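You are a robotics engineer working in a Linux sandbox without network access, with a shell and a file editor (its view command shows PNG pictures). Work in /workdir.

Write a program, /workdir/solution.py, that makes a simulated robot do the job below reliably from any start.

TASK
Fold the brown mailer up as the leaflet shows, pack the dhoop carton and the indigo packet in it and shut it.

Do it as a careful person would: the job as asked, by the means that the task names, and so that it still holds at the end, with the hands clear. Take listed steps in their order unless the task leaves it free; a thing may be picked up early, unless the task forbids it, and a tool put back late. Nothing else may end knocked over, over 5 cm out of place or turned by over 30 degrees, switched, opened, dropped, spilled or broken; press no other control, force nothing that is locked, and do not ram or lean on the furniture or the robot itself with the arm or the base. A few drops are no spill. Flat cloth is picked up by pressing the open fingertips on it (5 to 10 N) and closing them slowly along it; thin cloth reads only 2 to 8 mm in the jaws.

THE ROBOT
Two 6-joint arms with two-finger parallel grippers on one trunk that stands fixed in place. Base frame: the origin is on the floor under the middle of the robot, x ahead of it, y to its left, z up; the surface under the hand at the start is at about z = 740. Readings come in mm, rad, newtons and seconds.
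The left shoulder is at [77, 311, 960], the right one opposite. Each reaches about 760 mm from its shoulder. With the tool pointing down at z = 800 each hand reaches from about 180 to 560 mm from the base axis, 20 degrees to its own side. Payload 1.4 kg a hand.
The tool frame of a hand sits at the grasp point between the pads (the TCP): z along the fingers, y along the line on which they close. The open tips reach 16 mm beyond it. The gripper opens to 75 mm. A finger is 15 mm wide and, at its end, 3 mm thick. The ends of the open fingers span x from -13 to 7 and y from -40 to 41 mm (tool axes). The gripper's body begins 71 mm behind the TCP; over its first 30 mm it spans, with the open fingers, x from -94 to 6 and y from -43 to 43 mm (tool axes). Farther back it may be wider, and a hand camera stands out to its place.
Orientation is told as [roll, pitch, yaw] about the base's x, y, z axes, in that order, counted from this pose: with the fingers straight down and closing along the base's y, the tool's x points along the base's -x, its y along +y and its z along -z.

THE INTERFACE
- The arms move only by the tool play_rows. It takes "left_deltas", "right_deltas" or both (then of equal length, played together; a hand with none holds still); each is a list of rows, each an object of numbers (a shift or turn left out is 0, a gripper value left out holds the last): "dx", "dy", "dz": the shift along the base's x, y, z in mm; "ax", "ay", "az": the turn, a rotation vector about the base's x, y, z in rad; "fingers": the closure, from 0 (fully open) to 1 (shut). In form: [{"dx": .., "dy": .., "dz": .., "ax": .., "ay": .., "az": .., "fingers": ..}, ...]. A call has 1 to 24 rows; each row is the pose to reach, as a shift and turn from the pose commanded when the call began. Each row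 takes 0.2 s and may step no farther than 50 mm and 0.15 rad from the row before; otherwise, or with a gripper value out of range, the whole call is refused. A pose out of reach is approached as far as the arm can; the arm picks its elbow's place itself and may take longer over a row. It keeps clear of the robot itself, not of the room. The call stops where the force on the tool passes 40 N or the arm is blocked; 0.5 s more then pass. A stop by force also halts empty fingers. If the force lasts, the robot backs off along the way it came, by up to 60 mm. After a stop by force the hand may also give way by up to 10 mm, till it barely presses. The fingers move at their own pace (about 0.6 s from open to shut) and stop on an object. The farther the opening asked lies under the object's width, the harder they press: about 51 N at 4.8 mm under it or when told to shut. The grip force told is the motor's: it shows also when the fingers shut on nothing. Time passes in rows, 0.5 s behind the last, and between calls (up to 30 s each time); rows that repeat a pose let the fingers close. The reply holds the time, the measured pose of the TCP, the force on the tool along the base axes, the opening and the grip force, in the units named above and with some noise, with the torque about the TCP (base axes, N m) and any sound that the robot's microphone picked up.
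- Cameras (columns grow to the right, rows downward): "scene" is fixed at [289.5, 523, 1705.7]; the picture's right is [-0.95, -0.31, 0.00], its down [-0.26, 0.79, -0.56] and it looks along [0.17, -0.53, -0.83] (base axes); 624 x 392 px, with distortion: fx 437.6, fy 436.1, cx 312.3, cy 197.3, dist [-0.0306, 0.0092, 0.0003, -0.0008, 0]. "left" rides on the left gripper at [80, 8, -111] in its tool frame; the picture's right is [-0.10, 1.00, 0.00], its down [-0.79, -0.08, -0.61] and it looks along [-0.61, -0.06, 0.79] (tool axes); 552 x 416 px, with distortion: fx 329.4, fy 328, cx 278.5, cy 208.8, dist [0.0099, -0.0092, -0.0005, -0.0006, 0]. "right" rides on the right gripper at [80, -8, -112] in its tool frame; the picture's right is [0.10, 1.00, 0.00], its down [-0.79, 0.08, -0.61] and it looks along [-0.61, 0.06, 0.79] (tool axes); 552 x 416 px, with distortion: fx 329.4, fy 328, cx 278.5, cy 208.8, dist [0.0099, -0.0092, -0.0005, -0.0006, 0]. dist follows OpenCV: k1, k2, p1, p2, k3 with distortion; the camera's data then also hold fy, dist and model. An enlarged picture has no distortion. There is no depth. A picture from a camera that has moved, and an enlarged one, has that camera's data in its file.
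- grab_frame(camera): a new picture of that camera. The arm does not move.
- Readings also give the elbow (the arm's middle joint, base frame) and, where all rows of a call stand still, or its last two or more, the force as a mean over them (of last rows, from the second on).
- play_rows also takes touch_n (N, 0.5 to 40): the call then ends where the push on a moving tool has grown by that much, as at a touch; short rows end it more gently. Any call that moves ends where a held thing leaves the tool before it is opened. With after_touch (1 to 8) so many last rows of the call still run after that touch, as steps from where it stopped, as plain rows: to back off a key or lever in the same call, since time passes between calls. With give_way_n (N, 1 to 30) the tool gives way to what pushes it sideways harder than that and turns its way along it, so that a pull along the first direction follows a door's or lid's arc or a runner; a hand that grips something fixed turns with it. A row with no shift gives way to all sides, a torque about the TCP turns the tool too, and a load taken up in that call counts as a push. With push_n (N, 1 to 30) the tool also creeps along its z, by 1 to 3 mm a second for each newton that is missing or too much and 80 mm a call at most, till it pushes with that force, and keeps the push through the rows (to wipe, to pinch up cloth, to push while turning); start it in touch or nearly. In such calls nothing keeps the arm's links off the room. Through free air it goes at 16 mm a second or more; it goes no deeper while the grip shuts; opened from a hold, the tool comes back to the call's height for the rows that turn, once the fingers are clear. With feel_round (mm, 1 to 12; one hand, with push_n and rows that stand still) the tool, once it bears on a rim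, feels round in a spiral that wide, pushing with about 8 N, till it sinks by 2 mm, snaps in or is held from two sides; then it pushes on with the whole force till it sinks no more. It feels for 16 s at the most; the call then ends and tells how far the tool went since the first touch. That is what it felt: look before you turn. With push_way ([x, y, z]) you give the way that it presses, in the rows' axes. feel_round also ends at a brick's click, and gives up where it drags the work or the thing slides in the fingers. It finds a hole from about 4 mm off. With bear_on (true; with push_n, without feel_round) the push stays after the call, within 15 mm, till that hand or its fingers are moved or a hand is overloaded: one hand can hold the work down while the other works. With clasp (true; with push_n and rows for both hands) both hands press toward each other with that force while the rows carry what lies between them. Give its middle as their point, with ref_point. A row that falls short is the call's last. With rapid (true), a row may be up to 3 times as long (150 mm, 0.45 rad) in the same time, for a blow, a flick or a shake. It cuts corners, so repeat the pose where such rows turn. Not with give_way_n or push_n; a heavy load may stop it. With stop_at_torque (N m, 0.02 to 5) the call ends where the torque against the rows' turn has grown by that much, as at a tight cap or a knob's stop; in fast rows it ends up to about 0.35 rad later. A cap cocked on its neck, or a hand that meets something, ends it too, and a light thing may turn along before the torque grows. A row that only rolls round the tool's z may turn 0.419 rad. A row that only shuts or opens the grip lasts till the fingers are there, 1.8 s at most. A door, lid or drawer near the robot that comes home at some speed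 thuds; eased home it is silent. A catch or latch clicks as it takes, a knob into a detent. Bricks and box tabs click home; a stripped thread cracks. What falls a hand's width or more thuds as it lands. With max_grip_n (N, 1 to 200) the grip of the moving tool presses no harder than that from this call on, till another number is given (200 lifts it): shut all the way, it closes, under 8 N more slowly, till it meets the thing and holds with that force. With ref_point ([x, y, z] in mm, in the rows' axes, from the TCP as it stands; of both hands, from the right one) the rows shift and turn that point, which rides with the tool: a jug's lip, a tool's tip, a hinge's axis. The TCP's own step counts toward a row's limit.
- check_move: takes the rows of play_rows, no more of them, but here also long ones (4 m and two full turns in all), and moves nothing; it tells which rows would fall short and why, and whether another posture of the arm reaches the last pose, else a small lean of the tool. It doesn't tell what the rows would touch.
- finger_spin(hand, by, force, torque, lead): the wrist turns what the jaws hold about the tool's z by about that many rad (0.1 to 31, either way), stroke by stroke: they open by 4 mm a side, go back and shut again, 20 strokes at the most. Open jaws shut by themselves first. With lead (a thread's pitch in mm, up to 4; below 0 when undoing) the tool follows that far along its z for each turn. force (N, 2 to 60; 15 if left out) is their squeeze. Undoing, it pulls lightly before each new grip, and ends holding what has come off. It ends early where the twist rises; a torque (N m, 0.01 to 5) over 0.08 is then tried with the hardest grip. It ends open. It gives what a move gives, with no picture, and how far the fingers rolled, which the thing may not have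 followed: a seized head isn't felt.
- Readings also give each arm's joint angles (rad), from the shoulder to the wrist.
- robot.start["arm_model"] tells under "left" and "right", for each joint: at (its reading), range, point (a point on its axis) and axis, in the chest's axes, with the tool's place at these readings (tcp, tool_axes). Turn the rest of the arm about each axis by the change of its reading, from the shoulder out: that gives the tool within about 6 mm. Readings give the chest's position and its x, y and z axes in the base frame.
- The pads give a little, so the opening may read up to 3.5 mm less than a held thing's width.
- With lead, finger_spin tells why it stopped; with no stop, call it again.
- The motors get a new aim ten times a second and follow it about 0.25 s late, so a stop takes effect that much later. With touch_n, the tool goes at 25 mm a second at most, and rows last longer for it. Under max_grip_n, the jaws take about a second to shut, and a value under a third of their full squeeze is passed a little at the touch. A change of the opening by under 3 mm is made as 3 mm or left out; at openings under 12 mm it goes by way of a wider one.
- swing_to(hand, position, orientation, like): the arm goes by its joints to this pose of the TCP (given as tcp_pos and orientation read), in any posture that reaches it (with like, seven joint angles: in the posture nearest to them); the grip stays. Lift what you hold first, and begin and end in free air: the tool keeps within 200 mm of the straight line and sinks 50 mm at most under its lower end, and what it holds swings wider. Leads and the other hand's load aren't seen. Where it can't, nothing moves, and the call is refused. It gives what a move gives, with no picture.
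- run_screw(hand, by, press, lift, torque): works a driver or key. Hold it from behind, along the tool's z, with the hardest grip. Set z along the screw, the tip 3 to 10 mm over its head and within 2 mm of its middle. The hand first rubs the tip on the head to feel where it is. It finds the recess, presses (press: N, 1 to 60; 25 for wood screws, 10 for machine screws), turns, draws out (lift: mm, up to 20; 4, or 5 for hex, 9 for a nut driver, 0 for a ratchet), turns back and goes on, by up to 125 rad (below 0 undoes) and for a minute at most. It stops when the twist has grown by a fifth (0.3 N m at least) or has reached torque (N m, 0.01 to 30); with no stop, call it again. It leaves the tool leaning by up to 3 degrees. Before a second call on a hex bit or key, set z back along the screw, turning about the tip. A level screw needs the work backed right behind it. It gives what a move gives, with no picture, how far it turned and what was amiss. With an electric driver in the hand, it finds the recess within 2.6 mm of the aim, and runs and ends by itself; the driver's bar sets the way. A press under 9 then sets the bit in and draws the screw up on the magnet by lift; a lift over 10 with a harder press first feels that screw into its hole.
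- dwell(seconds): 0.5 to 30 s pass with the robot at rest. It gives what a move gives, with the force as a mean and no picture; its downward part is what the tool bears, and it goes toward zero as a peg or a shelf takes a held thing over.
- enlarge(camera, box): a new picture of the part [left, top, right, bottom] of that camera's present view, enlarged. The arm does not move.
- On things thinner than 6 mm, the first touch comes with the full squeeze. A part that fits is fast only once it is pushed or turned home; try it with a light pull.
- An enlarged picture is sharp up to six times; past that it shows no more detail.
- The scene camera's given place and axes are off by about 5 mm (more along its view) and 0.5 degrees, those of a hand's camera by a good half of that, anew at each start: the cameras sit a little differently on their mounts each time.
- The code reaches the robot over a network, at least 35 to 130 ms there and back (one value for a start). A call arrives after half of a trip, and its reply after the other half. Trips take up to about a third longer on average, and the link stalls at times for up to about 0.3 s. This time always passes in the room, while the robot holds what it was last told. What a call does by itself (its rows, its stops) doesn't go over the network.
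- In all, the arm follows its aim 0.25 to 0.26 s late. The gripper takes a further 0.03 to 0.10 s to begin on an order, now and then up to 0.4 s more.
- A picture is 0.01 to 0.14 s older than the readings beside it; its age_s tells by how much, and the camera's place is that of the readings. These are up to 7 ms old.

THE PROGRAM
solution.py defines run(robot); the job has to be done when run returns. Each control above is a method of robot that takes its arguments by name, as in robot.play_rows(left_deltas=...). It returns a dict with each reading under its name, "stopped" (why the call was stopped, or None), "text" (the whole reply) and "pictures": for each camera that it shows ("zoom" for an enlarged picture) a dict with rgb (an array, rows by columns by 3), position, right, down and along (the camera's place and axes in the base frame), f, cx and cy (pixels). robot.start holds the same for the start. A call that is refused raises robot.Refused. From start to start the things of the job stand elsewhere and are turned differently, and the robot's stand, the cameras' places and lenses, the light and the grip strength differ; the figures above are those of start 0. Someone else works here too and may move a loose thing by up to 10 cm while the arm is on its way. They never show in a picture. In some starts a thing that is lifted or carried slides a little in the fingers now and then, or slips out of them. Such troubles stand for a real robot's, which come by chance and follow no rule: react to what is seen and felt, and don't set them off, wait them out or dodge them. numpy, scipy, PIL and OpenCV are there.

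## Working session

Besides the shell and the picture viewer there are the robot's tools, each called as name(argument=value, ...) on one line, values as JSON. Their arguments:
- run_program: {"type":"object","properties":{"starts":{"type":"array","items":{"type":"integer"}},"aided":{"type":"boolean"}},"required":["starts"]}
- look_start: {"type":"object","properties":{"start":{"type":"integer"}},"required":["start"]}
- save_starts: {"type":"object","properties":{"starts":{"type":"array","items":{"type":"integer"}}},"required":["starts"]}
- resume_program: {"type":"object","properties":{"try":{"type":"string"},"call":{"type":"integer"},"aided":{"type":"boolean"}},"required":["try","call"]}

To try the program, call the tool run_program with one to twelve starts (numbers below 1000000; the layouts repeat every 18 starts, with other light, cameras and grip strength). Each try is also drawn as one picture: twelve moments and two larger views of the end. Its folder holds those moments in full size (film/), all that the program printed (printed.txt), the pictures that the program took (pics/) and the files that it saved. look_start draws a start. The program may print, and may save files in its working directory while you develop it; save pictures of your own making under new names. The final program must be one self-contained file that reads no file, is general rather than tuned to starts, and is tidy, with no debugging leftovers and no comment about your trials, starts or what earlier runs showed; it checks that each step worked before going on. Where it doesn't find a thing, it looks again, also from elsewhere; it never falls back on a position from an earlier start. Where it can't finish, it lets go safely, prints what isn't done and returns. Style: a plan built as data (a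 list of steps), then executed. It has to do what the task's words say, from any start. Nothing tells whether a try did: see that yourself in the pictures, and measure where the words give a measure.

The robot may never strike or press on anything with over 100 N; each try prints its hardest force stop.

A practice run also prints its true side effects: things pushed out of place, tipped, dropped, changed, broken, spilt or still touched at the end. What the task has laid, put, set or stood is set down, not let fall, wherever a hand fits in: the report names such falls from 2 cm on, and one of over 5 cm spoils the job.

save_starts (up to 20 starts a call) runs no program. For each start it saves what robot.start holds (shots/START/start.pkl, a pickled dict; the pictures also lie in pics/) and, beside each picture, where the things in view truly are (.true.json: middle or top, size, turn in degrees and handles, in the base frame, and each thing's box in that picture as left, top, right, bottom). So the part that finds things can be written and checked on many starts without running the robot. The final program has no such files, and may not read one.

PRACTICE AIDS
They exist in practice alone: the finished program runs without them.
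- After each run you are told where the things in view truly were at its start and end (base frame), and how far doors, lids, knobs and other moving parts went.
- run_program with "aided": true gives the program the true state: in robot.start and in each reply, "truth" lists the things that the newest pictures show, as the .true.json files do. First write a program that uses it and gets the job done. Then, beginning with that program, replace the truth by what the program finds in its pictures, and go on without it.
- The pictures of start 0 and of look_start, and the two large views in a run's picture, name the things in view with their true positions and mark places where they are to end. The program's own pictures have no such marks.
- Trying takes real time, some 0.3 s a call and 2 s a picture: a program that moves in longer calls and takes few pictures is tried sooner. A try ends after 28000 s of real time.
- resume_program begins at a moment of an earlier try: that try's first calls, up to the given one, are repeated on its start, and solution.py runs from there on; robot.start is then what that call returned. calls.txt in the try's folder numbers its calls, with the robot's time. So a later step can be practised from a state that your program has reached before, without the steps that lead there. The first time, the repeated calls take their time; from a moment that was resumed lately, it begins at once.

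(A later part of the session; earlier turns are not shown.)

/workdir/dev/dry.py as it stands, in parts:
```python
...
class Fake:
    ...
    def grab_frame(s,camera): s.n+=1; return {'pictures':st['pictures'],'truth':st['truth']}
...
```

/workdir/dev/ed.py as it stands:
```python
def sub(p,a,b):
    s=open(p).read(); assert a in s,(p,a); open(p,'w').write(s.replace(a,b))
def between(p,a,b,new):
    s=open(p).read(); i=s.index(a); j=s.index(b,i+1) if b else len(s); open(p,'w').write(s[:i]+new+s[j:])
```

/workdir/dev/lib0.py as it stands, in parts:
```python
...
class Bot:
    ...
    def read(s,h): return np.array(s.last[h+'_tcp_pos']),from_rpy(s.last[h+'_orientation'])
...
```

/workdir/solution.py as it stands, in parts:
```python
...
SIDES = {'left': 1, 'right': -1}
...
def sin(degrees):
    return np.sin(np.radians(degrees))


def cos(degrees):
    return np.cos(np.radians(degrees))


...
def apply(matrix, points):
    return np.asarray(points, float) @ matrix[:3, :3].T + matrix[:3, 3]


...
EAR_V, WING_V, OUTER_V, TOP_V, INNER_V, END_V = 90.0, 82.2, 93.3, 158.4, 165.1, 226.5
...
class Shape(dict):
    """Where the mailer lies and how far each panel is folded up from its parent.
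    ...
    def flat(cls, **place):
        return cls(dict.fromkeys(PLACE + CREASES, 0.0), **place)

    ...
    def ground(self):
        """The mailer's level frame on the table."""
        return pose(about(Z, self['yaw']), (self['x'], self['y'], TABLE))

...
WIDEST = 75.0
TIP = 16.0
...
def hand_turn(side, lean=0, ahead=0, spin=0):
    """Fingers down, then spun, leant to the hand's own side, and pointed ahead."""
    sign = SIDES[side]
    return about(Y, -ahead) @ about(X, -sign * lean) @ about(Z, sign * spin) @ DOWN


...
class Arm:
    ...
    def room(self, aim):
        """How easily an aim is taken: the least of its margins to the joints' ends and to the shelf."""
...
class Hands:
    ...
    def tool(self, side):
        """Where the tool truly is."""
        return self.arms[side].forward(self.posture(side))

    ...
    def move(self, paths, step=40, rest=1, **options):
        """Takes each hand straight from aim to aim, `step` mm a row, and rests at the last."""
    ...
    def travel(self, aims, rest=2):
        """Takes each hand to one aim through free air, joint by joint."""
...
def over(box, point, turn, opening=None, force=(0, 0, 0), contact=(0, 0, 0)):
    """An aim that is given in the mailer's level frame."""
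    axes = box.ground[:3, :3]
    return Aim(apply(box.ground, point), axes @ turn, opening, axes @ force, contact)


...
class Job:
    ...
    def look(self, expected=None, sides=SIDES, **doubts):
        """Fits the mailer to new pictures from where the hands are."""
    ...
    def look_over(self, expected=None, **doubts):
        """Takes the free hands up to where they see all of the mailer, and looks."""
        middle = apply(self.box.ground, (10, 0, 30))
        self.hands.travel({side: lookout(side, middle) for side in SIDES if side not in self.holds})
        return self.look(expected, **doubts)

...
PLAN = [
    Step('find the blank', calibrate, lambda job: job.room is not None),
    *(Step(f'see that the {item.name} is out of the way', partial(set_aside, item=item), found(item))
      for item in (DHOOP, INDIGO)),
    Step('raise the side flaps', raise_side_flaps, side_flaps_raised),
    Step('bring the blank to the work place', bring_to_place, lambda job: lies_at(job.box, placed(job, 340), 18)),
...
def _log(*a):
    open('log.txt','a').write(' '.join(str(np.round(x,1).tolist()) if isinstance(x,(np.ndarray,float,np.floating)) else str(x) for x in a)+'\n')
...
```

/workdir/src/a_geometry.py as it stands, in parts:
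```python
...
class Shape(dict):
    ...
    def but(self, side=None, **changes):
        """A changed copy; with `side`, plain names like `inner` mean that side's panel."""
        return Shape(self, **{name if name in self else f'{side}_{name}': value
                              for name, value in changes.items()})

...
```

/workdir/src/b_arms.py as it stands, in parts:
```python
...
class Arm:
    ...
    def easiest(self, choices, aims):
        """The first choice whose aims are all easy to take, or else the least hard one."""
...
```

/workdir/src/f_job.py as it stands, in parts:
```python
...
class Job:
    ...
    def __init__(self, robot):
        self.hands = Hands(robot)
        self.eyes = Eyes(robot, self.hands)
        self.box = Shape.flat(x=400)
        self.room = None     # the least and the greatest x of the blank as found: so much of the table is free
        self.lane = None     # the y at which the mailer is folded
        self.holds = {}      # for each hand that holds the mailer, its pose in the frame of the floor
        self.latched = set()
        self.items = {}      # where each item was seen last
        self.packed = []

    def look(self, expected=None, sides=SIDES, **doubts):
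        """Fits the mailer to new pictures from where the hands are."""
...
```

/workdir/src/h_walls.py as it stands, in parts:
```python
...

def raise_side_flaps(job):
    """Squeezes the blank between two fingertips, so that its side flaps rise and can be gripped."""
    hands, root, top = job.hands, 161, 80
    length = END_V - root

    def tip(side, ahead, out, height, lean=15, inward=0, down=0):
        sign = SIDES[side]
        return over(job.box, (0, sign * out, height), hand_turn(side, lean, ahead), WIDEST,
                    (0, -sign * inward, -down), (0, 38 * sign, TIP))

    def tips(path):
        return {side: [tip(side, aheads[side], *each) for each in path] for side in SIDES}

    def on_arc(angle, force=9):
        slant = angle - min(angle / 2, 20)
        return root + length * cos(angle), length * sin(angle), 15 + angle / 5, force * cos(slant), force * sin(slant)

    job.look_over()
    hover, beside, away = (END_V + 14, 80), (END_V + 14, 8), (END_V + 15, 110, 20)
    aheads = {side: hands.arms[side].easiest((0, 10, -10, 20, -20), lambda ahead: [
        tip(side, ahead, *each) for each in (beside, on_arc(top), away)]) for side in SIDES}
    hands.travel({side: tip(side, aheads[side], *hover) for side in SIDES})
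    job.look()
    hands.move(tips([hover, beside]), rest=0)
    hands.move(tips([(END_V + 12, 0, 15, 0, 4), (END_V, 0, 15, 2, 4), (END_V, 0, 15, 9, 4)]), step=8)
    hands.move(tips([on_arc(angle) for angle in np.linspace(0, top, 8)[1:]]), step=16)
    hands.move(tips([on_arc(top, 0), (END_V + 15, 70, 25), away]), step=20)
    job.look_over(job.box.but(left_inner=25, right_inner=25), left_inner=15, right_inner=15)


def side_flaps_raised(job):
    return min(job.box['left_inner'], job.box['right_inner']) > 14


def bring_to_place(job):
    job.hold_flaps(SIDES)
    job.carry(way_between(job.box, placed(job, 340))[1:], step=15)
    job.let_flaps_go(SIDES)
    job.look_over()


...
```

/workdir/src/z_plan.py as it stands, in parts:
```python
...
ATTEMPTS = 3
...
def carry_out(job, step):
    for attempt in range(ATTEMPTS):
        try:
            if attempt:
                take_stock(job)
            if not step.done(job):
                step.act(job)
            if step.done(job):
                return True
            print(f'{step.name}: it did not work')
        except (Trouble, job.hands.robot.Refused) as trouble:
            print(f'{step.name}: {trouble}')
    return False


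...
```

```bash
cd /workdir; ./lg; ls $(ls -d runs/* | tail -1)/pics | tail -15
```

```text
### runs/064_start16
== raise the side flaps call 85 t=137 real 0
 look 88  q0.96 n322 err[0.5 -2.0 -0.4] 361,-9,-0 y31.1 p0 r-0 
{'left': -10, 'right': 10}
 look 91  q0.96 n246 err[0.3 -3.0 -0.3] 361,-9,-0 y31.1 p-0 r-0 
beside l [-0.1, 240.5, 9.6] F [-0.1, 0.8, 1.4] r [1.2, -238.9, 11.6] F [0.0, 1.3, 1.0]
(238.5, 0, 15, 0, 4) l [1.4, 243.7, 0.4] F [-1.5, 2.0, 6.2] r [-3.4, -236.6, -0.0] F [-3.0, 1.3, 3.9]
  >> 94 show 4.62 times; it has an f, cx and cy of its own
  >> 95 show 4.62 times; it has an f, cx and cy of its own
(226.5, 0, 15, 2, 4) l [1.2, 242.2, 0.5] F [1.9, 8.2, 8.9] r [-2.4, -231.3, 0.2] F [-0.3, -4.1, 4.0]
  >> 97 show 4.62 times; it has an f, cx and cy of its own
  >> 98 show 4.62 times; it has an f, cx and cy of its own
(226.5, 0, 15, 5, 4) l [2.2, 225.8, 0.5] F [1.2, 4.4, 4.9] r [-2.1, -223.7, 0.3] F [2.0, -6.3, 3.9]
(226.5, 0, 15, 9, 4) l [-0.5, 225.0, 1.0] F [-0.9, 7.9, 3.1] r [-2.6, -221.6, 0.4] F [0.2, -10.2, 4.2]
  >> 101 show 4.62 times; it has an f, cx and cy of its own
  >> 102 show 4.62 times; it has an f, cx and cy of its own
1 l [-4.8, 225.7, 3.2] F [-1.7, 9.5, -0.8] r [-0.8, -220.8, 0.9] F [-0.9, -9.9, 0.6]
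   spy  363,-8,0 y30.8 p-0 r0 
3 l [20.0, 175.7, 16.9] F [1.8, 0.7, -1.2] r [-3.6, -168.6, 6.0] F [1.3, -0.0, 0.6]
  >> 106 show 4.62 times; it has an f, cx and cy of its own
  >> 107 show 4.62 times; it has an f, cx and cy of its own
   spy  347,33,0 y26.0 p-0 r-0 
5 l [20.7, 170.8, 20.9] F [1.6, -0.3, -1.4] r [-11.1, -162.8, 6.9] F [-1.9, 1.1, 0.7]
   spy  347,33,0 y26.0 p-0 r-0 
8 l [19.9, 170.6, 24.2] F [-0.4, -0.1, -1.9] r [-12.3, -162.6, 7.9] F [0.8, -0.0, -1.0]
  >> 112 show 4.62 times; it has an f, cx and cy of its own
  >> 113 show 4.62 times; it has an f, cx and cy of its own
   spy  347,33,0 y26.0 p-0 r-0 
12 l [19.7, 170.1, 29.2] F [0.8, -0.2, -0.5] r [-13.9, -161.3, 12.7] F [-0.9, 0.1, -0.1]
   spy  347,33,0 y26.0 p-0 r-0 
20 l [20.2, 170.1, 37.7] F [0.3, -1.1, -0.7] r [-15.2, -159.5, 19.6] F [-0.1, 0.6, -0.6]
   spy  347,33,0 y26.0 p-0 r-0 
30 l [19.1, 170.0, 47.4] F [-0.2, -1.1, -0.2] r [-15.2, -157.0, 28.5] F [1.6, 0.7, -0.4]
   spy  347,33,0 y26.0 p-0 r-0 
stopped
end real 42
132_scene.png
134_scene.json
134_scene.png
136_zoom.json
136_zoom.png
137_zoom.json
137_zoom.png
138_scene.json
138_scene.png
140_scene.json
140_scene.png
142_scene.json
142_scene.png
144_scene.json
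144_scene.png
```

```bash
cd /workdir; ls runs/064_start16/pics/*zoom.png; cat dev/mont.py; python3 dev/mont.py 4 0.7 $(ls runs/064_start16/pics/*zoom.png | awk 'NR%2==1' | head -4) $(ls runs/064_start16/pics/*zoom.png | awk 'NR%2==0' | head -4)
```

```text
runs/064_start16/pics/117_zoom.png
runs/064_start16/pics/118_zoom.png
runs/064_start16/pics/120_zoom.png
runs/064_start16/pics/121_zoom.png
runs/064_start16/pics/124_zoom.png
runs/064_start16/pics/125_zoom.png
runs/064_start16/pics/130_zoom.png
runs/064_start16/pics/131_zoom.png
runs/064_start16/pics/136_zoom.png
runs/064_start16/pics/137_zoom.png
import sys,cv2,numpy as np,os
# usage: mont.py cols scale files...
c=int(sys.argv[1]); s=float(sys.argv[2]); F=sys.argv[3:]
I=[cv2.imread(f) for f in F]
w=max(i.shape[1] for i in I); h=max(i.shape[0] for i in I)
W=np.zeros((h*((len(I)+c-1)//c),w*c,3),'u1')
for k,i in enumerate(I):
    cv2.putText(i,os.path.basename(F[k])[:-4],(4,16),0,0.55,(0,255,255),1)
    W[(k//c)*h:(k//c)*h+i.shape[0],(k%c)*w:(k%c)*w+i.shape[1]]=i
cv2.imwrite('/tmp/a.png',cv2.resize(W,None,fx=s,fy=s,interpolation=cv2.INTER_AREA if s<1 else cv2.INTER_CUBIC))
```

View /tmp/a.png

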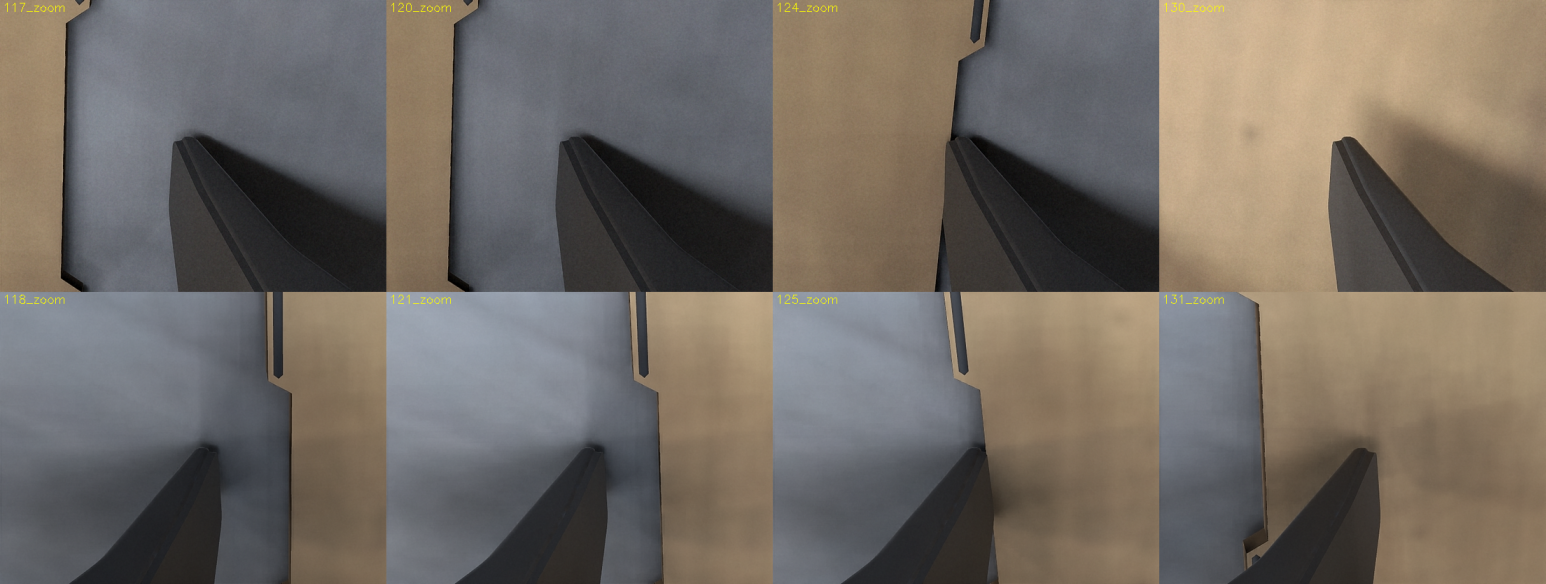

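```bash
cd /workdir; cat > dev/x2.py <<'E'
def _exp(job):
    hands, root = job.hands, 161
    length = END_V - root
    def tip(side, out, height, inward=0, down=0):
        sign = SIDES[side]; ahead,spin,lean=V[side]
        return over(job.box, (0, sign * out, height), hand_turn(side, lean, ahead, spin), WIDEST,(0, -sign * inward, -down), (5*np.sign(ahead), 38 * sign, TIP))
    def tips(path): return {side: [tip(side, *each) for each in path] for side in SIDES}
    def on_arc(angle, force):
        slant = angle/2
        return root + length * cos(angle), length * sin(angle), force * cos(slant), force * sin(slant)
    def show(tag):
        T={t['name']:t for t in hands.robot.grab_frame(camera='scene')['truth']}
        ang=lambda h:[T.get(f'brown mailer {h} {n}',{}).get('now') for n in('outer wall','wall top','inner wall')]
        _log('  ',tag,*[x for h in SIDES for x in (h[0],apply(np.linalg.inv(job.box.ground)@hands.tool(h),(5*np.sign(V[h][0]),38*SIDES[h],TIP)),'F',job.box.ground[:3,:3].T@hands.readings[h+'_ft_force'],ang(h))])
    job.look_over(); home=job.box
    for (ahead,spin,lean,force) in VARIANTS:
        V={'left':(-ahead,-spin,lean),'right':(ahead,spin,lean)}
        hover, beside = (END_V + 14, 80), (END_V + 14, 8)
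        _log('variant',ahead,spin,lean,force,'room',*[hands.arms[h].room(tip(h,*beside)) for h in SIDES])
        hands.travel({side: tip(side, *hover) for side in SIDES}); job.look(Shape.flat(**{n:job.box[n] for n in('x','y','yaw')}))
        hands.move(tips([hover, beside]), rest=0)
        hands.move(tips([(END_V + 12, 0, 0, 4), (END_V, 0, 2, 4), (END_V, 0, force, 4)]), step=8)
        hands.move(tips([on_arc(a,force) for a in (0,10)]), step=16); show('up')
        hands.move(tips([on_arc(0,force),(END_V+10,3),hover]), step=16)
    raise _Stop
VARIANTS=[(0,0,15,9),(10,12,15,9),(0,0,5,9),(10,12,5,9),(0,0,15,6),(0,0,15,13),(10,0,15,9)]
PLAN[3].act=_exp
E
./b "runs/062_start16:raise the side" spy=1; cat dev/x2.py >> solution.py
```

```text
resume runs/062_start16 85 raise the side flaps
```

resume_program(try="runs/062_start16", call=85, aided=true)

```text
start 16: the program ran to its end; ended at 219 s after 59 calls; force stops 0; side effects: none; picture: runs/065_start16/film.png
truly, at the start (base frame, mm): brown mailer middle [361.0, -9.0, 741.0], turned -59.0 degrees; dhoop carton middle [348.0, 294.0, 749.0], turned -9.0 degrees; brown mailer inside top [364.0, -7.0, 743.0], turned -59.0 degrees; indigo packet middle [407.0, -253.0, 751.0], turned -74.0 degrees; brown mailer left outer wall middle [296.0, 99.0, 741.0], turned to -0.0 degrees (shut 90.0, open 0.0); brown mailer left wall top middle [277.0, 130.0, 741.0], turned to 0.0 degrees (shut 90.0, open 0.0); brown mailer left back ear middle [377.0, 135.0, 741.0], turned to 0.0 degrees (shut 90.0, open 0.0); brown mailer left inner wall middle [259.0, 160.0, 741.0], turned to 0.0 degrees (shut 90.0, open 0.0); brown mailer left front ear middle [227.0, 44.0, 741.0], turned to -0.0 degrees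 (shut 90.0, open 0.0); brown mailer back wall middle [437.0, 37.0, 741.0], turned to -0.0 degrees (shut 90.0, open 0.0); brown mailer left lid wing middle [458.0, 173.0, 741.0], turned to 0.0 degrees (shut 90.0, open 0.0); brown mailer front wall middle [285.0, -55.0, 741.0], turned to 0.0 degrees (shut 90.0, open 0.0); brown mailer lid middle [512.0, 82.0, 741.0], turned to -0.0 degrees (shut 90.0, open 0.0); brown mailer right back ear middle [496.0, -62.0, 741.0], turned to 0.0 degrees (shut 90.0, open 0.0); brown mailer right outer wall middle [426.0, -117.0, 741.0], turned to -0.0 degrees (shut 90.0, open 0.0); brown mailer right front ear middle [345.0, -153.0, 741.0], turned to -0.0 degrees (shut 90.0, open 0.0)
truly, at the end (base frame, mm): brown mailer middle [338.0, 36.0, 742.0], turned -59.0 degrees; dhoop carton middle [388.0, 357.0, 749.0], turned -9.0 degrees; brown mailer inside top [342.0, 39.0, 743.0], turned -59.0 degrees; indigo packet middle [497.0, -332.0, 751.0], turned -74.0 degrees; brown mailer right inner wall middle [441.0, -132.0, 743.0], turned to 0.0 degrees (shut 90.0, open 0.0); brown mailer left inner wall middle [236.0, 205.0, 744.0], turned to 1.1 degrees (shut 90.0, open 0.0); brown mailer right wall top middle [423.0, -102.0, 742.0], turned to 0.4 degrees (shut 90.0, open 0.0); brown mailer left wall top middle [254.0, 175.0, 742.0], turned to 1.0 degrees (shut 90.0, open 0.0); brown mailer right outer wall middle [404.0, -71.0, 742.0], turned to 0.7 degrees (shut 90.0, open 0.0); brown mailer left outer wall middle [273.0, 144.0, 742.0], turned to 0.7 degrees (shut 90.0, open 0.0); brown mailer left back ear middle [353.0, 180.0, 742.0], turned to 0.0 degrees (shut 90.0, open 0.0); brown mailer right back ear middle [473.0, -16.0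, 742.0], turned to 0.0 degrees (shut 90.0, open 0.0); brown mailer left front ear middle [204.0, 89.0, 742.0], turned to 0.0 degrees (shut 90.0, open 0.0); brown mailer left lid wing middle [434.0, 219.0, 742.0], turned to 0.0 degrees (shut 90.0, open 0.0); brown mailer right lid wing middle [544.0, 38.0, 742.0], turned to 0.0 degrees (shut 90.0, open 0.0); brown mailer back wall middle [415.0, 83.0, 742.0], turned to -0.0 degrees (shut 90.0, open 0.0)
truly, parts that move: brown mailer left outer wall turns from 90 (shut) to 0 (open) degrees: -0 at the start, -0 to 3 on the way, 0.7 at the end; brown mailer left wall top turns from 90 (shut) to 0 (open) degrees: 0 at the start, 0 to 6.6 on the way, 1 at the end; brown mailer left back ear turns from 90 (shut) to 0 (open) degrees: 0 at the start, 0 to 0 on the way, 0 at the end; brown mailer left inner wall turns from 90 (shut) to 0 (open) degrees: 0 at the start, 0 to 6.7 on the way, 1.1 at the end; brown mailer left front ear turns from 90 (shut) to 0 (open) degrees: -0 at the start, -0 to -0 on the way, 0 at the end; brown mailer back wall turns from 90 (shut) to 0 (open) degrees: -0 at the start, -0 to -0 on the way, -0 at the end; brown mailer left lid wing turns from 90 (shut) to 0 (open) degrees: 0 at the start, 0 to 0 on the way, 0 at the end; brown mailer front wall turns from 90 (shut) to 0 (open) degrees: 0 at the start, 0 to 0 on the way, 0 at the end
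```

```bash
cd /workdir; ./lg
```

```text
### runs/065_start16
== raise the side flaps call 85 t=137 real 0
 look 88  q0.96 n323 err[0.5 -2.0 -0.4] 361,-9,-0 y31.1 p0 r-0 
variant 0 0 15 9 room 4.3 26.6
 look 91  q0.95 n242 err[-0.6 -3.3 -0.4] 361,-9,-0 y31.1 p0 r0 
   up l [18.0, 164.2, 29.8] F [-1.3, 1.0, -1.4] [0.0, -0.0, 0.0] r [-12.3, -166.9, 7.2] F [1.2, -1.1, -0.9] [0.0, 0.0, -0.0]
variant 10 12 15 9 room 9.3 41.0
 look 99  q0.92 n205 err[0.1 -3.8 -0.3] 343,42,0 y27.2 p0 r0 
   up l [-3.8, 227.5, 10.0] F [-0.5, 10.0, -0.5] [2.3, 2.0, 1.9] r [-4.1, -220.0, 4.4] F [1.1, -9.8, -1.4] [1.5, 0.0, -0.0]
variant 0 0 5 9 room 4.6 38.1
 look 107  q0.91 n176 err[0.5 -2.0 -0.4] 340,40,0 y28.0 p-0 r0 
   up l [-4.6, 223.5, 10.5] F [1.8, 7.7, -0.9] [1.2, 5.0, 4.9] r [-1.8, -222.2, 4.5] F [2.1, -9.9, -0.5] [2.2, 0.1, -0.0]
variant 10 12 5 9 room 11.4 52.9
 look 115  q0.88 n140 err[0.5 -2.5 -0.1] 340,40,0 y28.2 p0 r-0 
   up l [-4.1, 224.5, 11.8] F [-1.0, 9.0, 0.3] [0.0, 6.6, 6.7] r [-5.3, -221.6, 3.4] F [-1.1, -9.9, -1.7] [1.6, 0.3, 0.1]
variant 0 0 15 6 room 4.3 33.7
 look 123  q0.92 n224 err[0.3 -3.2 -0.2] 340,40,0 y28.8 p-0 r0 
   up l [-1.2, 223.2, 11.2] F [-1.7, 4.9, -1.1] [3.0, 3.7, 3.4] r [-3.7, -224.6, 5.7] F [-0.7, -6.3, -0.8] [2.2, 0.3, 0.1]
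variant 0 0 15 13 room 4.3 33.2
 look 131  q0.93 n233 err[0.5 -3.1 -0.3] 341,38,0 y29.6 p-0 r-0 
   up l [-7.2, 223.3, 10.7] F [-0.5, 12.3, 0.7] [-0.0, 5.9, 6.3] r [0.3, -219.7, 2.2] F [1.4, -13.9, -1.3] [0.7, 0.1, 0.0]
variant 10 0 15 9 room 11.8 48.7
 look 139  q0.93 n223 err[1.0 -3.0 -0.3] 340,37,0 y30.2 p0 r0 
   up l [-4.9, 224.3, 11.0] F [-0.1, 10.0, -1.2] [-0.0, 6.4, 6.4] r [-0.9, -220.9, 7.1] F [-1.6, -8.9, -0.7] [3.0, 0.4, 0.0]
stopped
end real 122
```

```bash
cd /workdir; for s in 16 11 0; do W=170 ./lg 062_start$s | sed -n '/raise the side/,/bring the/p' | head -24; done
```

```text
== raise the side flaps call 85 t=137 real 159
 look 88 raise_side_flaps q0.96 n326 err[0.5 -2.0 -0.4] 361,-9,-0 y31.1 p0 r-0 
 look 91 raise_side_flaps q0.95 n241 err[0.2 -3.2 -0.4] 361,-9,-0 y31.1 p-0 r0 
 look 98 raise_side_flaps q0.96 n340 err[0.3 -2.6 -0.3] 351,26,0 y26.2 p0 r0 ri=0(+3)
!! raise the side flaps: it did not work
 look 105 take_stock q0.96 n314 err[1.0 -1.1 -0.2] 351,26,0 y26.2 p0 r0 ri=0(+4)
 look 108 raise_side_flaps q0.96 n315 err[1.0 -1.2 -0.2] 351,26,0 y26.2 p0 r0 ri=0(+5)
 look 111 raise_side_flaps q0.96 n240 err[-0.2 -3.0 -0.3] 351,26,0 y26.2 p0 r0 
 look 118 raise_side_flaps q0.94 n342 err[0.2 -2.5 -0.2] 343,66,0 y21.2 p-0 r0 lt=-0(-6) li=0(+8) rt=0(-6) ri=0(+10)
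!! raise the side flaps: it did not work
 look 125 take_stock q0.95 n318 err[0.8 -0.5 -0.1] 343,66,0 y21.2 p-0 r0 lt=-0(-5) li=0(+8) rt=0(-6) ri=0(+9)
 look 128 raise_side_flaps q0.95 n316 err[0.6 -0.7 -0.1] 343,66,0 y21.2 p-0 r0 lt=-0(-5) li=0(+8) rt=0(-5) ri=0(+9)
 look 131 raise_side_flaps q0.96 n243 err[0.0 -2.4 -0.2] 343,66,0 y21.2 p-0 r0 lt=-0(-6) li=0(+5) rt=0(-6) ri=0(+6)
 look 138 raise_side_flaps q0.94 n334 err[0.5 -2.1 -0.2] 334,101,0 y17.6 p-0 r0 lt=-0(-10) li=0(+11) rt=0(-9) ri=0(+13)
!! raise the side flaps: it did not work
!! Not done: raise the side flaps; bring the blank to the work place; crease the back wall; fold up the front wall; fold up the back wall; fold in the left back ear; fold
== raise the side flaps call 64 t=104 real 119
 look 67 raise_side_flaps q0.95 n377 err[-9.4 -4.2 -1.5] 274,-99,-0 y15.2 p0 r-0 
 look 70 raise_side_flaps q0.90 n233 err[-9.4 -4.2 -1.5] 274,-99,-0 y15.2 p0 r-0 
 look 77 raise_side_flaps q0.95 n370 err[-8.9 -5.0 -1.8] 270,-73,0 y11.9 p-0 r0 ri=0(+3)
!! raise the side flaps: it did not work
 look 84 take_stock q0.95 n348 err[-8.2 -4.1 -1.6] 270,-73,0 y11.9 p-0 r0 rfe=0(+3) ri=0(+5)
 look 87 raise_side_flaps q0.96 n352 err[-8.1 -3.8 -1.6] 270,-73,0 y11.9 p-0 r0 rfe=0(+3) ri=0(+5)
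 look 90 raise_side_flaps q0.95 n248 err[-8.8 -4.5 -1.8] 270,-73,0 y11.9 p0 r0 rfe=0(+3) ri=0(+3)
 look 97 raise_side_flaps q0.93 n372 err[-8.4 -5.2 -1.7] 265,-53,0 y9.7 p-0 r0 lt=-0(-6) li=-0(+7) rt=0(-6) ri=0(+8)
!! raise the side flaps: it did not work
 look 104 take_stock q0.93 n347 err[-7.2 -4.3 -1.6] 265,-53,0 y9.7 p-0 r0 lt=-0(-4) li=-0(+4) rt=0(-5) ri=0(+7)
 look 107 raise_side_flaps q0.93 n344 err[-7.2 -4.3 -1.6] 265,-53,0 y9.7 p-0 r0 lt=-0(-4) li=-0(+4) rt=0(-5) ri=0(+6)
 look 110 raise_side_flaps q0.94 n243 err[-8.2 -4.4 -1.7] 265,-53,0 y9.7 p-0 r0 lt=-0(-3) li=-0(+3) rt=0(-4) ri=0(+5)
 look 117 raise_side_flaps q0.92 n354 err[-7.4 -5.3 -1.6] 263,-31,0 y7.5 p0 r0 lt=0(-7) li=0(+8) rt=0(-8) ri=0(+10)
!! raise the side flaps: it did not work
!! Not done: raise the side flaps; bring the blank to the work place; crease the back wall; fold up the front wall; fold up the back wall; fold in the left back ear; fold
== raise the side flaps call 82 t=145 real 166
 look 85 raise_side_flaps q0.94 n326 err[8.7 -10.6 -2.0] 413,-31,-0 y-19.9 p-0 r-0 
 look 88 raise_side_flaps q0.93 n273 err[8.4 -10.3 -1.9] 413,-31,-0 y-20.0 p-0 r0 
 look 95 raise_side_flaps q0.94 n319 err[8.4 -10.6 -1.9] 411,-31,0 y-20.6 p0 r-0 li=21 ri=23(+3)
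== bring the blank to the work place call 95 t=165 real 195
```

```bash
cd /workdir; sed -i 's/^VARIANTS=.*/VARIANTS=[(10,12,5,9),(0,0,5,9),(10,12,15,9),(0,0,15,6),(10,0,15,9),(0,0,15,9),(0,0,15,13)]/' dev/x2.py; ./b "runs/062_start16:raise the side" spy=1; cat dev/x2.py >> solution.py
```

```text
resume runs/062_start16 85 raise the side flaps
```

resume_program(try="runs/062_start16", call=85, aided=true)

```text
start 16: the program ran to its end; ended at 222 s after 59 calls; force stops 0; side effects: none; picture: runs/066_start16/film.png
truly, at the start (base frame, mm): brown mailer middle [361.0, -9.0, 741.0], turned -59.0 degrees; dhoop carton middle [348.0, 294.0, 749.0], turned -9.0 degrees; brown mailer inside top [364.0, -7.0, 743.0], turned -59.0 degrees; indigo packet middle [407.0, -253.0, 751.0], turned -74.0 degrees; brown mailer left outer wall middle [296.0, 99.0, 741.0], turned to -0.0 degrees (shut 90.0, open 0.0); brown mailer left wall top middle [277.0, 130.0, 741.0], turned to 0.0 degrees (shut 90.0, open 0.0); brown mailer left back ear middle [377.0, 135.0, 741.0], turned to 0.0 degrees (shut 90.0, open 0.0); brown mailer left inner wall middle [259.0, 160.0, 741.0], turned to 0.0 degrees (shut 90.0, open 0.0); brown mailer left front ear middle [227.0, 44.0, 741.0], turned to -0.0 degrees (shut 90.0, open 0.0); brown mailer back wall middle [437.0, 37.0, 741.0], turned to -0.0 degrees (shut 90.0, open 0.0); brown mailer left lid wing middle [458.0, 173.0, 741.0], turned to 0.0 degrees (shut 90.0, open 0.0); brown mailer front wall middle [285.0, -55.0, 741.0], turned to 0.0 degrees (shut 90.0, open 0.0); brown mailer lid middle [512.0, 82.0, 741.0], turned to -0.0 degrees (shut 90.0, open 0.0); brown mailer right back ear middle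 [496.0, -62.0, 741.0], turned to 0.0 degrees (shut 90.0, open 0.0); brown mailer right outer wall middle [426.0, -117.0, 741.0], turned to -0.0 degrees (shut 90.0, open 0.0); brown mailer right front ear middle [345.0, -153.0, 741.0], turned to -0.0 degrees (shut 90.0, open 0.0)
truly, at the end (base frame, mm): brown mailer middle [360.0, -8.0, 742.0], turned -52.0 degrees; dhoop carton middle [388.0, 357.0, 749.0], turned -9.0 degrees; brown mailer inside top [363.0, -5.0, 743.0], turned -52.0 degrees; indigo packet middle [497.0, -332.0, 751.0], turned -74.0 degrees; brown mailer right inner wall middle [481.0, -163.0, 743.0], turned to 0.5 degrees (shut 90.0, open 0.0); brown mailer left inner wall middle [238.0, 148.0, 744.0], turned to 1.1 degrees (shut 90.0, open 0.0); brown mailer right wall top middle [459.0, -135.0, 742.0], turned to 0.7 degrees (shut 90.0, open 0.0); brown mailer left wall top middle [260.0, 120.0, 742.0], turned to 1.0 degrees (shut 90.0, open 0.0); brown mailer right outer wall middle [437.0, -107.0, 742.0], turned to 0.6 degrees (shut 90.0, open 0.0); brown mailer left outer wall middle [282.0, 92.0, 742.0], turned to 0.5 degrees (shut 90.0, open 0.0); brown mailer right front ear middle [361.0, -152.0, 742.0], turned to 0.0 degrees (shut 90.0, open 0.0); brown mailer right back ear middle [499.0, -45.0, 742.0], turned to 0.0 degrees (shut 90.0, open 0.0); brown mailer left back ear middle [358.0, 137.0, 742.0], turned to 0.0 degrees (shut 90.0, open 0.0); brown mailer left front ear middle [220.0, 29.0, 742.0], turned to 0.0 degrees (shut 90.0, open 0.0); brown mailer left lid wing middle [434.0, 184.0, 742.0], turned to 0.0 degrees (shut 90.0, open 0.0); brown mailer right lid wing middle [564.0, 17.0, 742.0], turned to 0.0 degrees (shut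 90.0, open 0.0)
truly, parts that move: brown mailer left outer wall turns from 90 (shut) to 0 (open) degrees: -0 at the start, -0 to 2.9 on the way, 0.5 at the end; brown mailer left wall top turns from 90 (shut) to 0 (open) degrees: 0 at the start, 0 to 5.5 on the way, 1 at the end; brown mailer left back ear turns from 90 (shut) to 0 (open) degrees: 0 at the start, 0 to 0 on the way, 0 at the end; brown mailer left inner wall turns from 90 (shut) to 0 (open) degrees: 0 at the start, 0 to 5.7 on the way, 1.1 at the end; brown mailer left front ear turns from 90 (shut) to 0 (open) degrees: -0 at the start, -0 to -0 on the way, 0 at the end; brown mailer back wall turns from 90 (shut) to 0 (open) degrees: -0 at the start, -0 to -0 on the way, -0 at the end; brown mailer left lid wing turns from 90 (shut) to 0 (open) degrees: 0 at the start, 0 to 0 on the way, 0 at the end; brown mailer front wall turns from 90 (shut) to 0 (open) degrees: 0 at the start, 0 to 0 on the way, 0 at the end
```

```bash
cd /workdir; ./lg
```

```text
### runs/066_start16
== raise the side flaps call 85 t=137 real 0
 look 88  q0.96 n323 err[0.5 -2.0 -0.4] 361,-9,-0 y31.1 p0 r-0 
variant 10 12 5 9 room 11.4 48.3
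 look 91  q0.91 n161 err[-0.6 -3.0 -0.3] 361,-9,-0 y31.1 p0 r-0 
   up l [-4.8, 228.8, 9.7] F [-1.4, 9.0, -2.3] [2.8, 1.4, 1.2] r [-3.4, -217.9, 4.7] F [0.1, -9.2, -0.9] [2.0, 0.0, -0.0]
variant 0 0 5 9 room 4.6 33.9
 look 99  q0.91 n188 err[-0.2 -2.0 -0.3] 360,-9,0 y32.0 p-0 r-0 
   up l [-4.4, 226.3, 10.2] F [-0.6, 9.3, -0.4] [1.9, 4.7, 4.6] r [-2.0, -219.4, 3.3] F [1.9, -9.4, -1.4] [1.9, 0.1, -0.0]
variant 10 12 15 9 room 9.3 40.2
 look 107  q0.90 n207 err[0.5 -3.0 -0.1] 359,-8,0 y32.1 p0 r-0 
   up l [-2.8, 226.2, 10.6] F [-0.4, 8.8, -1.3] [1.7, 4.3, 4.2] r [-0.4, -219.0, 5.1] F [2.3, -10.1, -0.6] [2.4, 0.3, 0.1]
variant 0 0 15 6 room 4.3 25.3
 look 115  q0.93 n223 err[-0.1 -2.5 -0.3] 359,-9,0 y33.2 p-0 r-0 
   up l [-3.1, 227.3, 11.4] F [-0.5, 5.5, -0.7] [2.9, 3.2, 2.9] r [-0.1, -220.3, 4.1] F [1.4, -6.7, -1.7] [1.8, 0.4, 0.3]
variant 10 0 15 9 room 11.8 41.2
 look 123  q0.92 n219 err[0.7 -3.2 -0.2] 358,-9,0 y34.1 p-0 r0 
   up l [-3.5, 225.7, 11.3] F [-2.0, 8.5, -0.7] [1.5, 5.3, 5.1] r [0.1, -219.4, 4.4] F [0.6, -9.2, -0.7] [2.1, 0.4, 0.2]
variant 0 0 15 9 room 4.3 23.2
 look 131  q0.93 n222 err[-0.1 -2.4 -0.4] 359,-8,0 y36.1 p-0 r0 
   up l [-3.5, 226.4, 9.2] F [-0.2, 9.0, 0.2] [2.2, 2.9, 2.7] r [-2.1, -219.0, 2.6] F [-1.0, -8.3, -1.3] [1.2, 0.5, 0.2]
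variant 0 0 15 13 room 4.3 20.7
 look 139  q0.93 n232 err[-0.4 -3.4 -0.2] 359,-8,0 y37.1 p-0 r0 
   up l [-4.6, 225.5, 10.7] F [-0.3, 14.2, -0.7] [-0.0, 5.5, 5.7] r [2.1, -216.2, 3.9] F [8.2, -16.6, -2.0] [1.8, 0.5, 0.2]
stopped
end real 129
```

```bash
cd /workdir; sed -i 's/^VARIANTS=.*/VARIANTS=[(10,12,0,9),(0,0,0,9),(0,0,5,9),(10,0,0,9),(20,15,5,9),(0,0,-5,9),(10,12,10,9),(0,0,10,9),(10,-10,5,9),(0,0,15,5)]/; s/for a in (0,10)\]), step=16); show/for a in (0,3.5)]), step=16); show/' dev/x2.py; ./b "runs/062_start16:raise the side" spy=1; cat dev/x2.py >> solution.py
```

```text
resume runs/062_start16 85 raise the side flaps
```

resume_program(try="runs/062_start16", call=85, aided=true)

```text
start 16: the program ran to its end; ended at 253 s after 83 calls; force stops 0; side effects: none; picture: runs/067_start16/film.png
truly, at the start (base frame, mm): brown mailer middle [361.0, -9.0, 741.0], turned -59.0 degrees; dhoop carton middle [348.0, 294.0, 749.0], turned -9.0 degrees; brown mailer inside top [364.0, -7.0, 743.0], turned -59.0 degrees; indigo packet middle [407.0, -253.0, 751.0], turned -74.0 degrees; brown mailer left outer wall middle [296.0, 99.0, 741.0], turned to -0.0 degrees (shut 90.0, open 0.0); brown mailer left wall top middle [277.0, 130.0, 741.0], turned to 0.0 degrees (shut 90.0, open 0.0); brown mailer left back ear middle [377.0, 135.0, 741.0], turned to 0.0 degrees (shut 90.0, open 0.0); brown mailer left inner wall middle [259.0, 160.0, 741.0], turned to 0.0 degrees (shut 90.0, open 0.0); brown mailer left front ear middle [227.0, 44.0, 741.0], turned to -0.0 degrees (shut 90.0, open 0.0); brown mailer back wall middle [437.0, 37.0, 741.0], turned to -0.0 degrees (shut 90.0, open 0.0); brown mailer left lid wing middle [458.0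, 173.0, 741.0], turned to 0.0 degrees (shut 90.0, open 0.0); brown mailer front wall middle [285.0, -55.0, 741.0], turned to 0.0 degrees (shut 90.0, open 0.0); brown mailer lid middle [512.0, 82.0, 741.0], turned to -0.0 degrees (shut 90.0, open 0.0); brown mailer right back ear middle [496.0, -62.0, 741.0], turned to 0.0 degrees (shut 90.0, open 0.0); brown mailer right outer wall middle [426.0, -117.0, 741.0], turned to -0.0 degrees (shut 90.0, open 0.0); brown mailer right front ear middle [345.0, -153.0, 741.0], turned to -0.0 degrees (shut 90.0, open 0.0)
truly, at the end (base frame, mm): brown mailer middle [342.0, 31.0, 742.0], turned -56.0 degrees; dhoop carton middle [388.0, 357.0, 749.0], turned -9.0 degrees; brown mailer inside top [346.0, 33.0, 743.0], turned -56.0 degrees; indigo packet middle [497.0, -332.0, 751.0], turned -74.0 degrees; brown mailer right inner wall middle [454.0, -132.0, 744.0], turned to 0.8 degrees (shut 90.0, open 0.0); brown mailer left inner wall middle [231.0, 193.0, 743.0], turned to 0.6 degrees (shut 90.0, open 0.0); brown mailer right wall top middle [434.0, -103.0, 743.0], turned to 0.7 degrees (shut 90.0, open 0.0); brown mailer left wall top middle [251.0, 164.0, 742.0], turned to 0.6 degrees (shut 90.0, open 0.0); brown mailer right outer wall middle [414.0, -73.0, 742.0], turned to 0.8 degrees (shut 90.0, open 0.0); brown mailer left outer wall middle [271.0, 135.0, 742.0], turned to 0.7 degrees (shut 90.0, open 0.0); brown mailer left front ear middle [205.0, 76.0, 742.0], turned to 0.0 degrees (shut 90.0, open 0.0); brown mailer right front ear middle [335.0, -114.0, 742.0], turned to 0.1 degrees (shut 90.0, open 0.0); brown mailer right back ear middle [480.0, -14.0, 742.0], turned to 0.0 degrees (shut 90.0, open 0.0);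 brown mailer left back ear middle [350.0, 175.0, 742.0], turned to 0.0 degrees (shut 90.0, open 0.0); brown mailer right lid wing middle [548.0, 43.0, 742.0], turned to 0.0 degrees (shut 90.0, open 0.0); brown mailer left lid wing middle [428.0, 218.0, 742.0], turned to 0.0 degrees (shut 90.0, open 0.0)
truly, parts that move: brown mailer left outer wall turns from 90 (shut) to 0 (open) degrees: -0 at the start, -0 to 2.3 on the way, 0.7 at the end; brown mailer left wall top turns from 90 (shut) to 0 (open) degrees: 0 at the start, -0.1 to 3 on the way, 0.6 at the end; brown mailer left back ear turns from 90 (shut) to 0 (open) degrees: 0 at the start, 0 to 0 on the way, 0 at the end; brown mailer left inner wall turns from 90 (shut) to 0 (open) degrees: 0 at the start, 0 to 3.2 on the way, 0.6 at the end; brown mailer left front ear turns from 90 (shut) to 0 (open) degrees: -0 at the start, -0 to -0 on the way, 0 at the end; brown mailer back wall turns from 90 (shut) to 0 (open) degrees: -0 at the start, -0 to -0 on the way, -0 at the end; brown mailer left lid wing turns from 90 (shut) to 0 (open) degrees: 0 at the start, 0 to 0 on the way, 0 at the end; brown mailer front wall turns from 90 (shut) to 0 (open) degrees: 0 at the start, 0 to 0 on the way, 0 at the end
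```

```bash
cd /workdir; ./lg 067 look
```

```text
### runs/067_start16
== raise the side flaps call 85 t=137 real 0
variant 10 12 0 9 room 11.7 51.4
   up l [-3.0, 226.9, 2.7] F [-0.4, 8.9, -2.0] [1.1, 0.2, 0.1] r [-1.4, -220.5, -0.3] F [1.4, -10.2, -0.7] [0.0, 0.0, -0.0]
variant 0 0 0 9 room 4.0 37.0
   up l [16.1, 154.3, 12.1] F [-0.8, 1.1, -0.3] [0.0, -0.1, 0.1] r [-1.9, -178.2, 0.5] F [3.5, -1.7, 0.6] [0.0, 0.0, -0.1]
variant 0 0 5 9 room 4.6 33.2
   up l [-4.0, 223.8, 3.1] F [0.1, 9.0, -1.9] [1.5, -0.1, 0.1] r [0.1, -223.1, 0.6] F [3.4, -9.8, -1.5] [0.1, 0.0, -0.1]
variant 10 0 0 9 room 11.6 55.1
   up l [-1.8, 225.5, 4.0] F [1.1, 8.1, -0.4] [0.1, 1.2, 1.3] r [0.1, -221.7, 2.6] F [2.5, -10.5, -2.7] [0.0, 0.5, 0.5]
variant 20 15 5 9 room 16.8 67.9
   up l [-0.5, 226.4, 3.4] F [-0.6, 9.4, -0.9] [-0.0, 3.0, 3.2] r [-4.2, -221.9, 0.4] F [1.2, -10.3, -1.1] [0.0, 0.4, 0.4]
variant 0 0 -5 9 room 3.0 39.5
   up l [16.0, 166.0, 3.9] F [0.2, 2.2, -0.1] [0.0, -0.1, 0.1] r [1.4, -186.4, 2.7] F [-0.0, -2.6, 3.4] [-0.0, -0.0, 0.0]
variant 10 12 10 9 room 10.6 48.2
   up l [-5.7, 227.4, 4.2] F [1.9, 6.0, -3.3] [1.7, -0.0, -0.0] r [-1.7, -220.1, 0.4] F [0.6, -9.3, -0.3] [0.0, 0.0, 0.0]
variant 0 0 10 9 room 4.6 32.7
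   up l [-3.9, 223.9, 4.5] F [-1.5, 8.7, -2.2] [2.3, 0.4, 0.2] r [-0.7, -222.6, 1.0] F [-0.6, -9.1, -0.5] [0.4, -0.0, -0.0]
variant 10 -10 5 9 room 12.4 53.0
   up l [-5.9, 226.4, 3.9] F [-0.4, 8.6, -1.1] [0.1, 2.1, 2.2] r [2.4, -222.5, 1.2] F [-1.1, -9.9, 0.1] [0.2, 0.8, 0.8]
variant 0 0 15 5 room 4.3 27.7
   up l [-4.4, 234.4, 2.5] F [-0.0, 5.5, -1.7] [1.1, 0.6, 0.7] r [0.4, -215.1, 0.9] F [-1.7, -4.2, -0.5] [0.1, 0.8, 0.8]
stopped
end real 172
```

```bash
cd /workdir; python3 - <<'E'
exec(open('dev/ed.py').read())
between('src/h_walls.py','def raise_side_flaps','def bring_to_place','''def raise_side_flaps(job):
    """Squeezes the blank between two fingertips, so that its side flaps rise and can be gripped.
    The lowest corner of each fingertip leads, since it has only the card's edge to bear on."""
    hands, root, top = job.hands, 161, 80
    length, first_lean = END_V - root, (5, 10, 0)[job.attempt % 3]

    def tip(side, ahead, out, height, lean=first_lean, inward=0, down=0):
        sign, leading = SIDES[side], np.sign(ahead)
        return over(job.box, (0, sign * out, height), hand_turn(side, lean, ahead, 12 * leading), WIDEST,
                    (0, -sign * inward, -down), (5 * leading, 38 * sign, TIP))

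    def tips(path):
        return {side: [tip(side, aheads[side], *each) for each in path] for side in SIDES}

    def on_arc(angle, force=9):
        slant, lean = angle - min(angle / 2, 20), min(first_lean + angle / 2, 15 + angle / 5)
        return root + length * cos(angle), length * sin(angle), lean, force * cos(slant), force * sin(slant)

    job.look_over()
    hover, beside, away = (END_V + 14, 80), (END_V + 14, 8), (END_V + 15, 110, 20)
    aheads = {side: hands.arms[side].easiest((10, -10, 20, -20), lambda ahead: [
        tip(side, ahead, *each) for each in (beside, on_arc(top), away)]) for side in SIDES}
    hands.travel({side: tip(side, aheads[side], *hover) for side in SIDES})
    job.look()
    hands.move(tips([hover, beside]), rest=0)
    hands.move(tips([(out, 0, first_lean, inward, 4) for out, inward in ((END_V + 12, 0), (END_V, 2), (END_V, 8))]), step=8)
    hands.move(tips([on_arc(angle) for angle in np.linspace(0, top, 8)[1:]]), step=16)
    hands.move(tips([on_arc(top, 0), (END_V + 15, 70, 25), away]), step=20)
    job.look_over(job.box.but(left_inner=25, right_inner=25), left_inner=15, right_inner=15)


def side_flaps_raised(job):
    return all(job.box[f'{side}_top'] + job.box[f'{side}_inner'] > 14 for side in SIDES)


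''')
sub('src/f_job.py',"        self.packed = []\n","        self.packed = []\n        self.attempt = 0     # how often the present step has been tried before\n")
sub('src/z_plan.py',"""    for attempt in range(ATTEMPTS):
        try:
            if attempt:""","""    for job.attempt in range(ATTEMPTS):
        try:
            if job.attempt:""")
E
./b "runs/057:wings" spy=2 moves=1; OMP_NUM_THREADS=1 python3 dev/dry2.py 5 | tail -20
```

```text
resume runs/057_start5 310 fold the wings
--- 5: 37 calls 
  fold the wings: [lim rj4 3]
  shut the lid: [lim lj4 3]
```

resume_program(try="runs/057_start5", call=310, aided=true)

```text
start 5: the program ran to its end; ended at 672 s after 75 calls; force stops 0; side effects: none; picture: runs/068_start5/film.png
truly, at the start (base frame, mm): brown mailer middle [393.0, 37.0, 741.0], turned -84.0 degrees; dhoop carton middle [391.0, 367.0, 749.0], turned 173.0 degrees; brown mailer inside top [397.0, 37.0, 743.0], turned -84.0 degrees; indigo packet middle [427.0, -303.0, 751.0], turned -109.0 degrees; brown mailer left wall top middle [376.0, 198.0, 741.0], turned to 0.0 degrees (shut 90.0, open 0.0); brown mailer left inner wall middle [373.0, 233.0, 741.0], turned to 0.0 degrees (shut 90.0, open 0.0); brown mailer left outer wall middle [380.0, 162.0, 741.0], turned to -0.0 degrees (shut 90.0, open 0.0); brown mailer left front ear middle [294.0, 142.0, 741.0], turned to -0.0 degrees (shut 90.0, open 0.0); brown mailer right front ear middle [317.0, -86.0, 741.0], turned to -0.0 degrees (shut 90.0, open 0.0); brown mailer left back ear middle [468.0, 160.0, 741.0], turned to 0.0 degrees (shut 90.0, open 0.0); brown mailer front wall middle [304.0, 28.0, 741.0], turned to 0.0 degrees (shut 90.0, open 0.0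); brown mailer right outer wall middle [406.0, -88.0, 741.0], turned to -0.0 degrees (shut 90.0, open 0.0); brown mailer right wall top middle [409.0, -124.0, 741.0], turned to 0.0 degrees (shut 90.0, open 0.0); brown mailer right inner wall middle [413.0, -159.0, 741.0], turned to 0.0 degrees (shut 90.0, open 0.0); brown mailer back wall middle [481.0, 46.0, 741.0], turned to -0.0 degrees (shut 90.0, open 0.0); brown mailer left lid wing middle [558.0, 161.0, 741.0], turned to 0.0 degrees (shut 90.0, open 0.0)
truly, at the end (base frame, mm): brown mailer middle [449.0, 75.0, 741.0], turned -40.0 degrees; dhoop carton middle [391.0, 367.0, 749.0], turned 173.0 degrees; brown mailer inside top [452.0, 78.0, 743.0], turned -40.0 degrees; indigo packet middle [427.0, -303.0, 751.0], turned -109.0 degrees; brown mailer tuck flap middle [430.0, 52.0, 899.0], turned to 60.3 degrees (shut 90.0, open 0.0); brown mailer lid middle [466.0, 96.0, 854.0], turned to 30.4 degrees (shut 90.0, open 0.0); brown mailer left lid wing middle [395.0, 129.0, 842.0], turned to 103.5 degrees (shut 90.0, open 0.0); brown mailer left wall top middle [380.0, 133.0, 807.0], turned to 87.0 degrees (shut 90.0, open 0.0); brown mailer right lid wing middle [512.0, 31.0, 842.0], turned to 103.0 degrees (shut 90.0, open 0.0); brown mailer left inner wall middle [383.0, 130.0, 775.0], turned to 92.4 degrees (shut 90.0, open 0.0); brown mailer left outer wall middle [377.0, 135.0, 774.0], turned to 89.6 degrees (shut 90.0, open 0.0); brown mailer front wall middle [413.0, 31.0, 774.0], turned to 89.4 degrees (shut 90.0, open 0.0); brown mailer back wall middle [485.0, 118.0, 774.0], turned to 90.8 degrees (shut 90.0, open 0.0); brown mailer right wall top middle [518.0, 17.0, 807.0], turned to 88.6 degrees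 (shut 90.0, open 0.0); brown mailer right inner wall middle [515.0, 20.0, 775.0], turned to 90.7 degrees (shut 90.0, open 0.0); brown mailer right outer wall middle [521.0, 15.0, 774.0], turned to 89.6 degrees (shut 90.0, open 0.0)
truly, parts that move: brown mailer left wall top turns from 90 (shut) to 0 (open) degrees: 0 at the start, -1.1 to 90.9 on the way, 87 at the end; brown mailer left inner wall turns from 90 (shut) to 0 (open) degrees: 0 at the start, 0 to 123.7 on the way, 92.4 at the end; brown mailer left outer wall turns from 90 (shut) to 0 (open) degrees: -0 at the start, -4.5 to 93.8 on the way, 89.6 at the end; brown mailer left front ear turns from 90 (shut) to 0 (open) degrees: -0 at the start, -6.2 to 144.7 on the way, 89.5 at the end; brown mailer right front ear turns from 90 (shut) to 0 (open) degrees: -0 at the start, -6.2 to 144.9 on the way, 89.5 at the end; brown mailer left back ear turns from 90 (shut) to 0 (open) degrees: 0 at the start, -16.7 to 144.8 on the way, 89.5 at the end; brown mailer front wall turns from 90 (shut) to 0 (open) degrees: 0 at the start, -1.2 to 139.1 on the way, 89.4 at the end; brown mailer right outer wall turns from 90 (shut) to 0 (open) degrees: -0 at the start, -3.9 to 90.4 on the way, 89.6 at the end
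```

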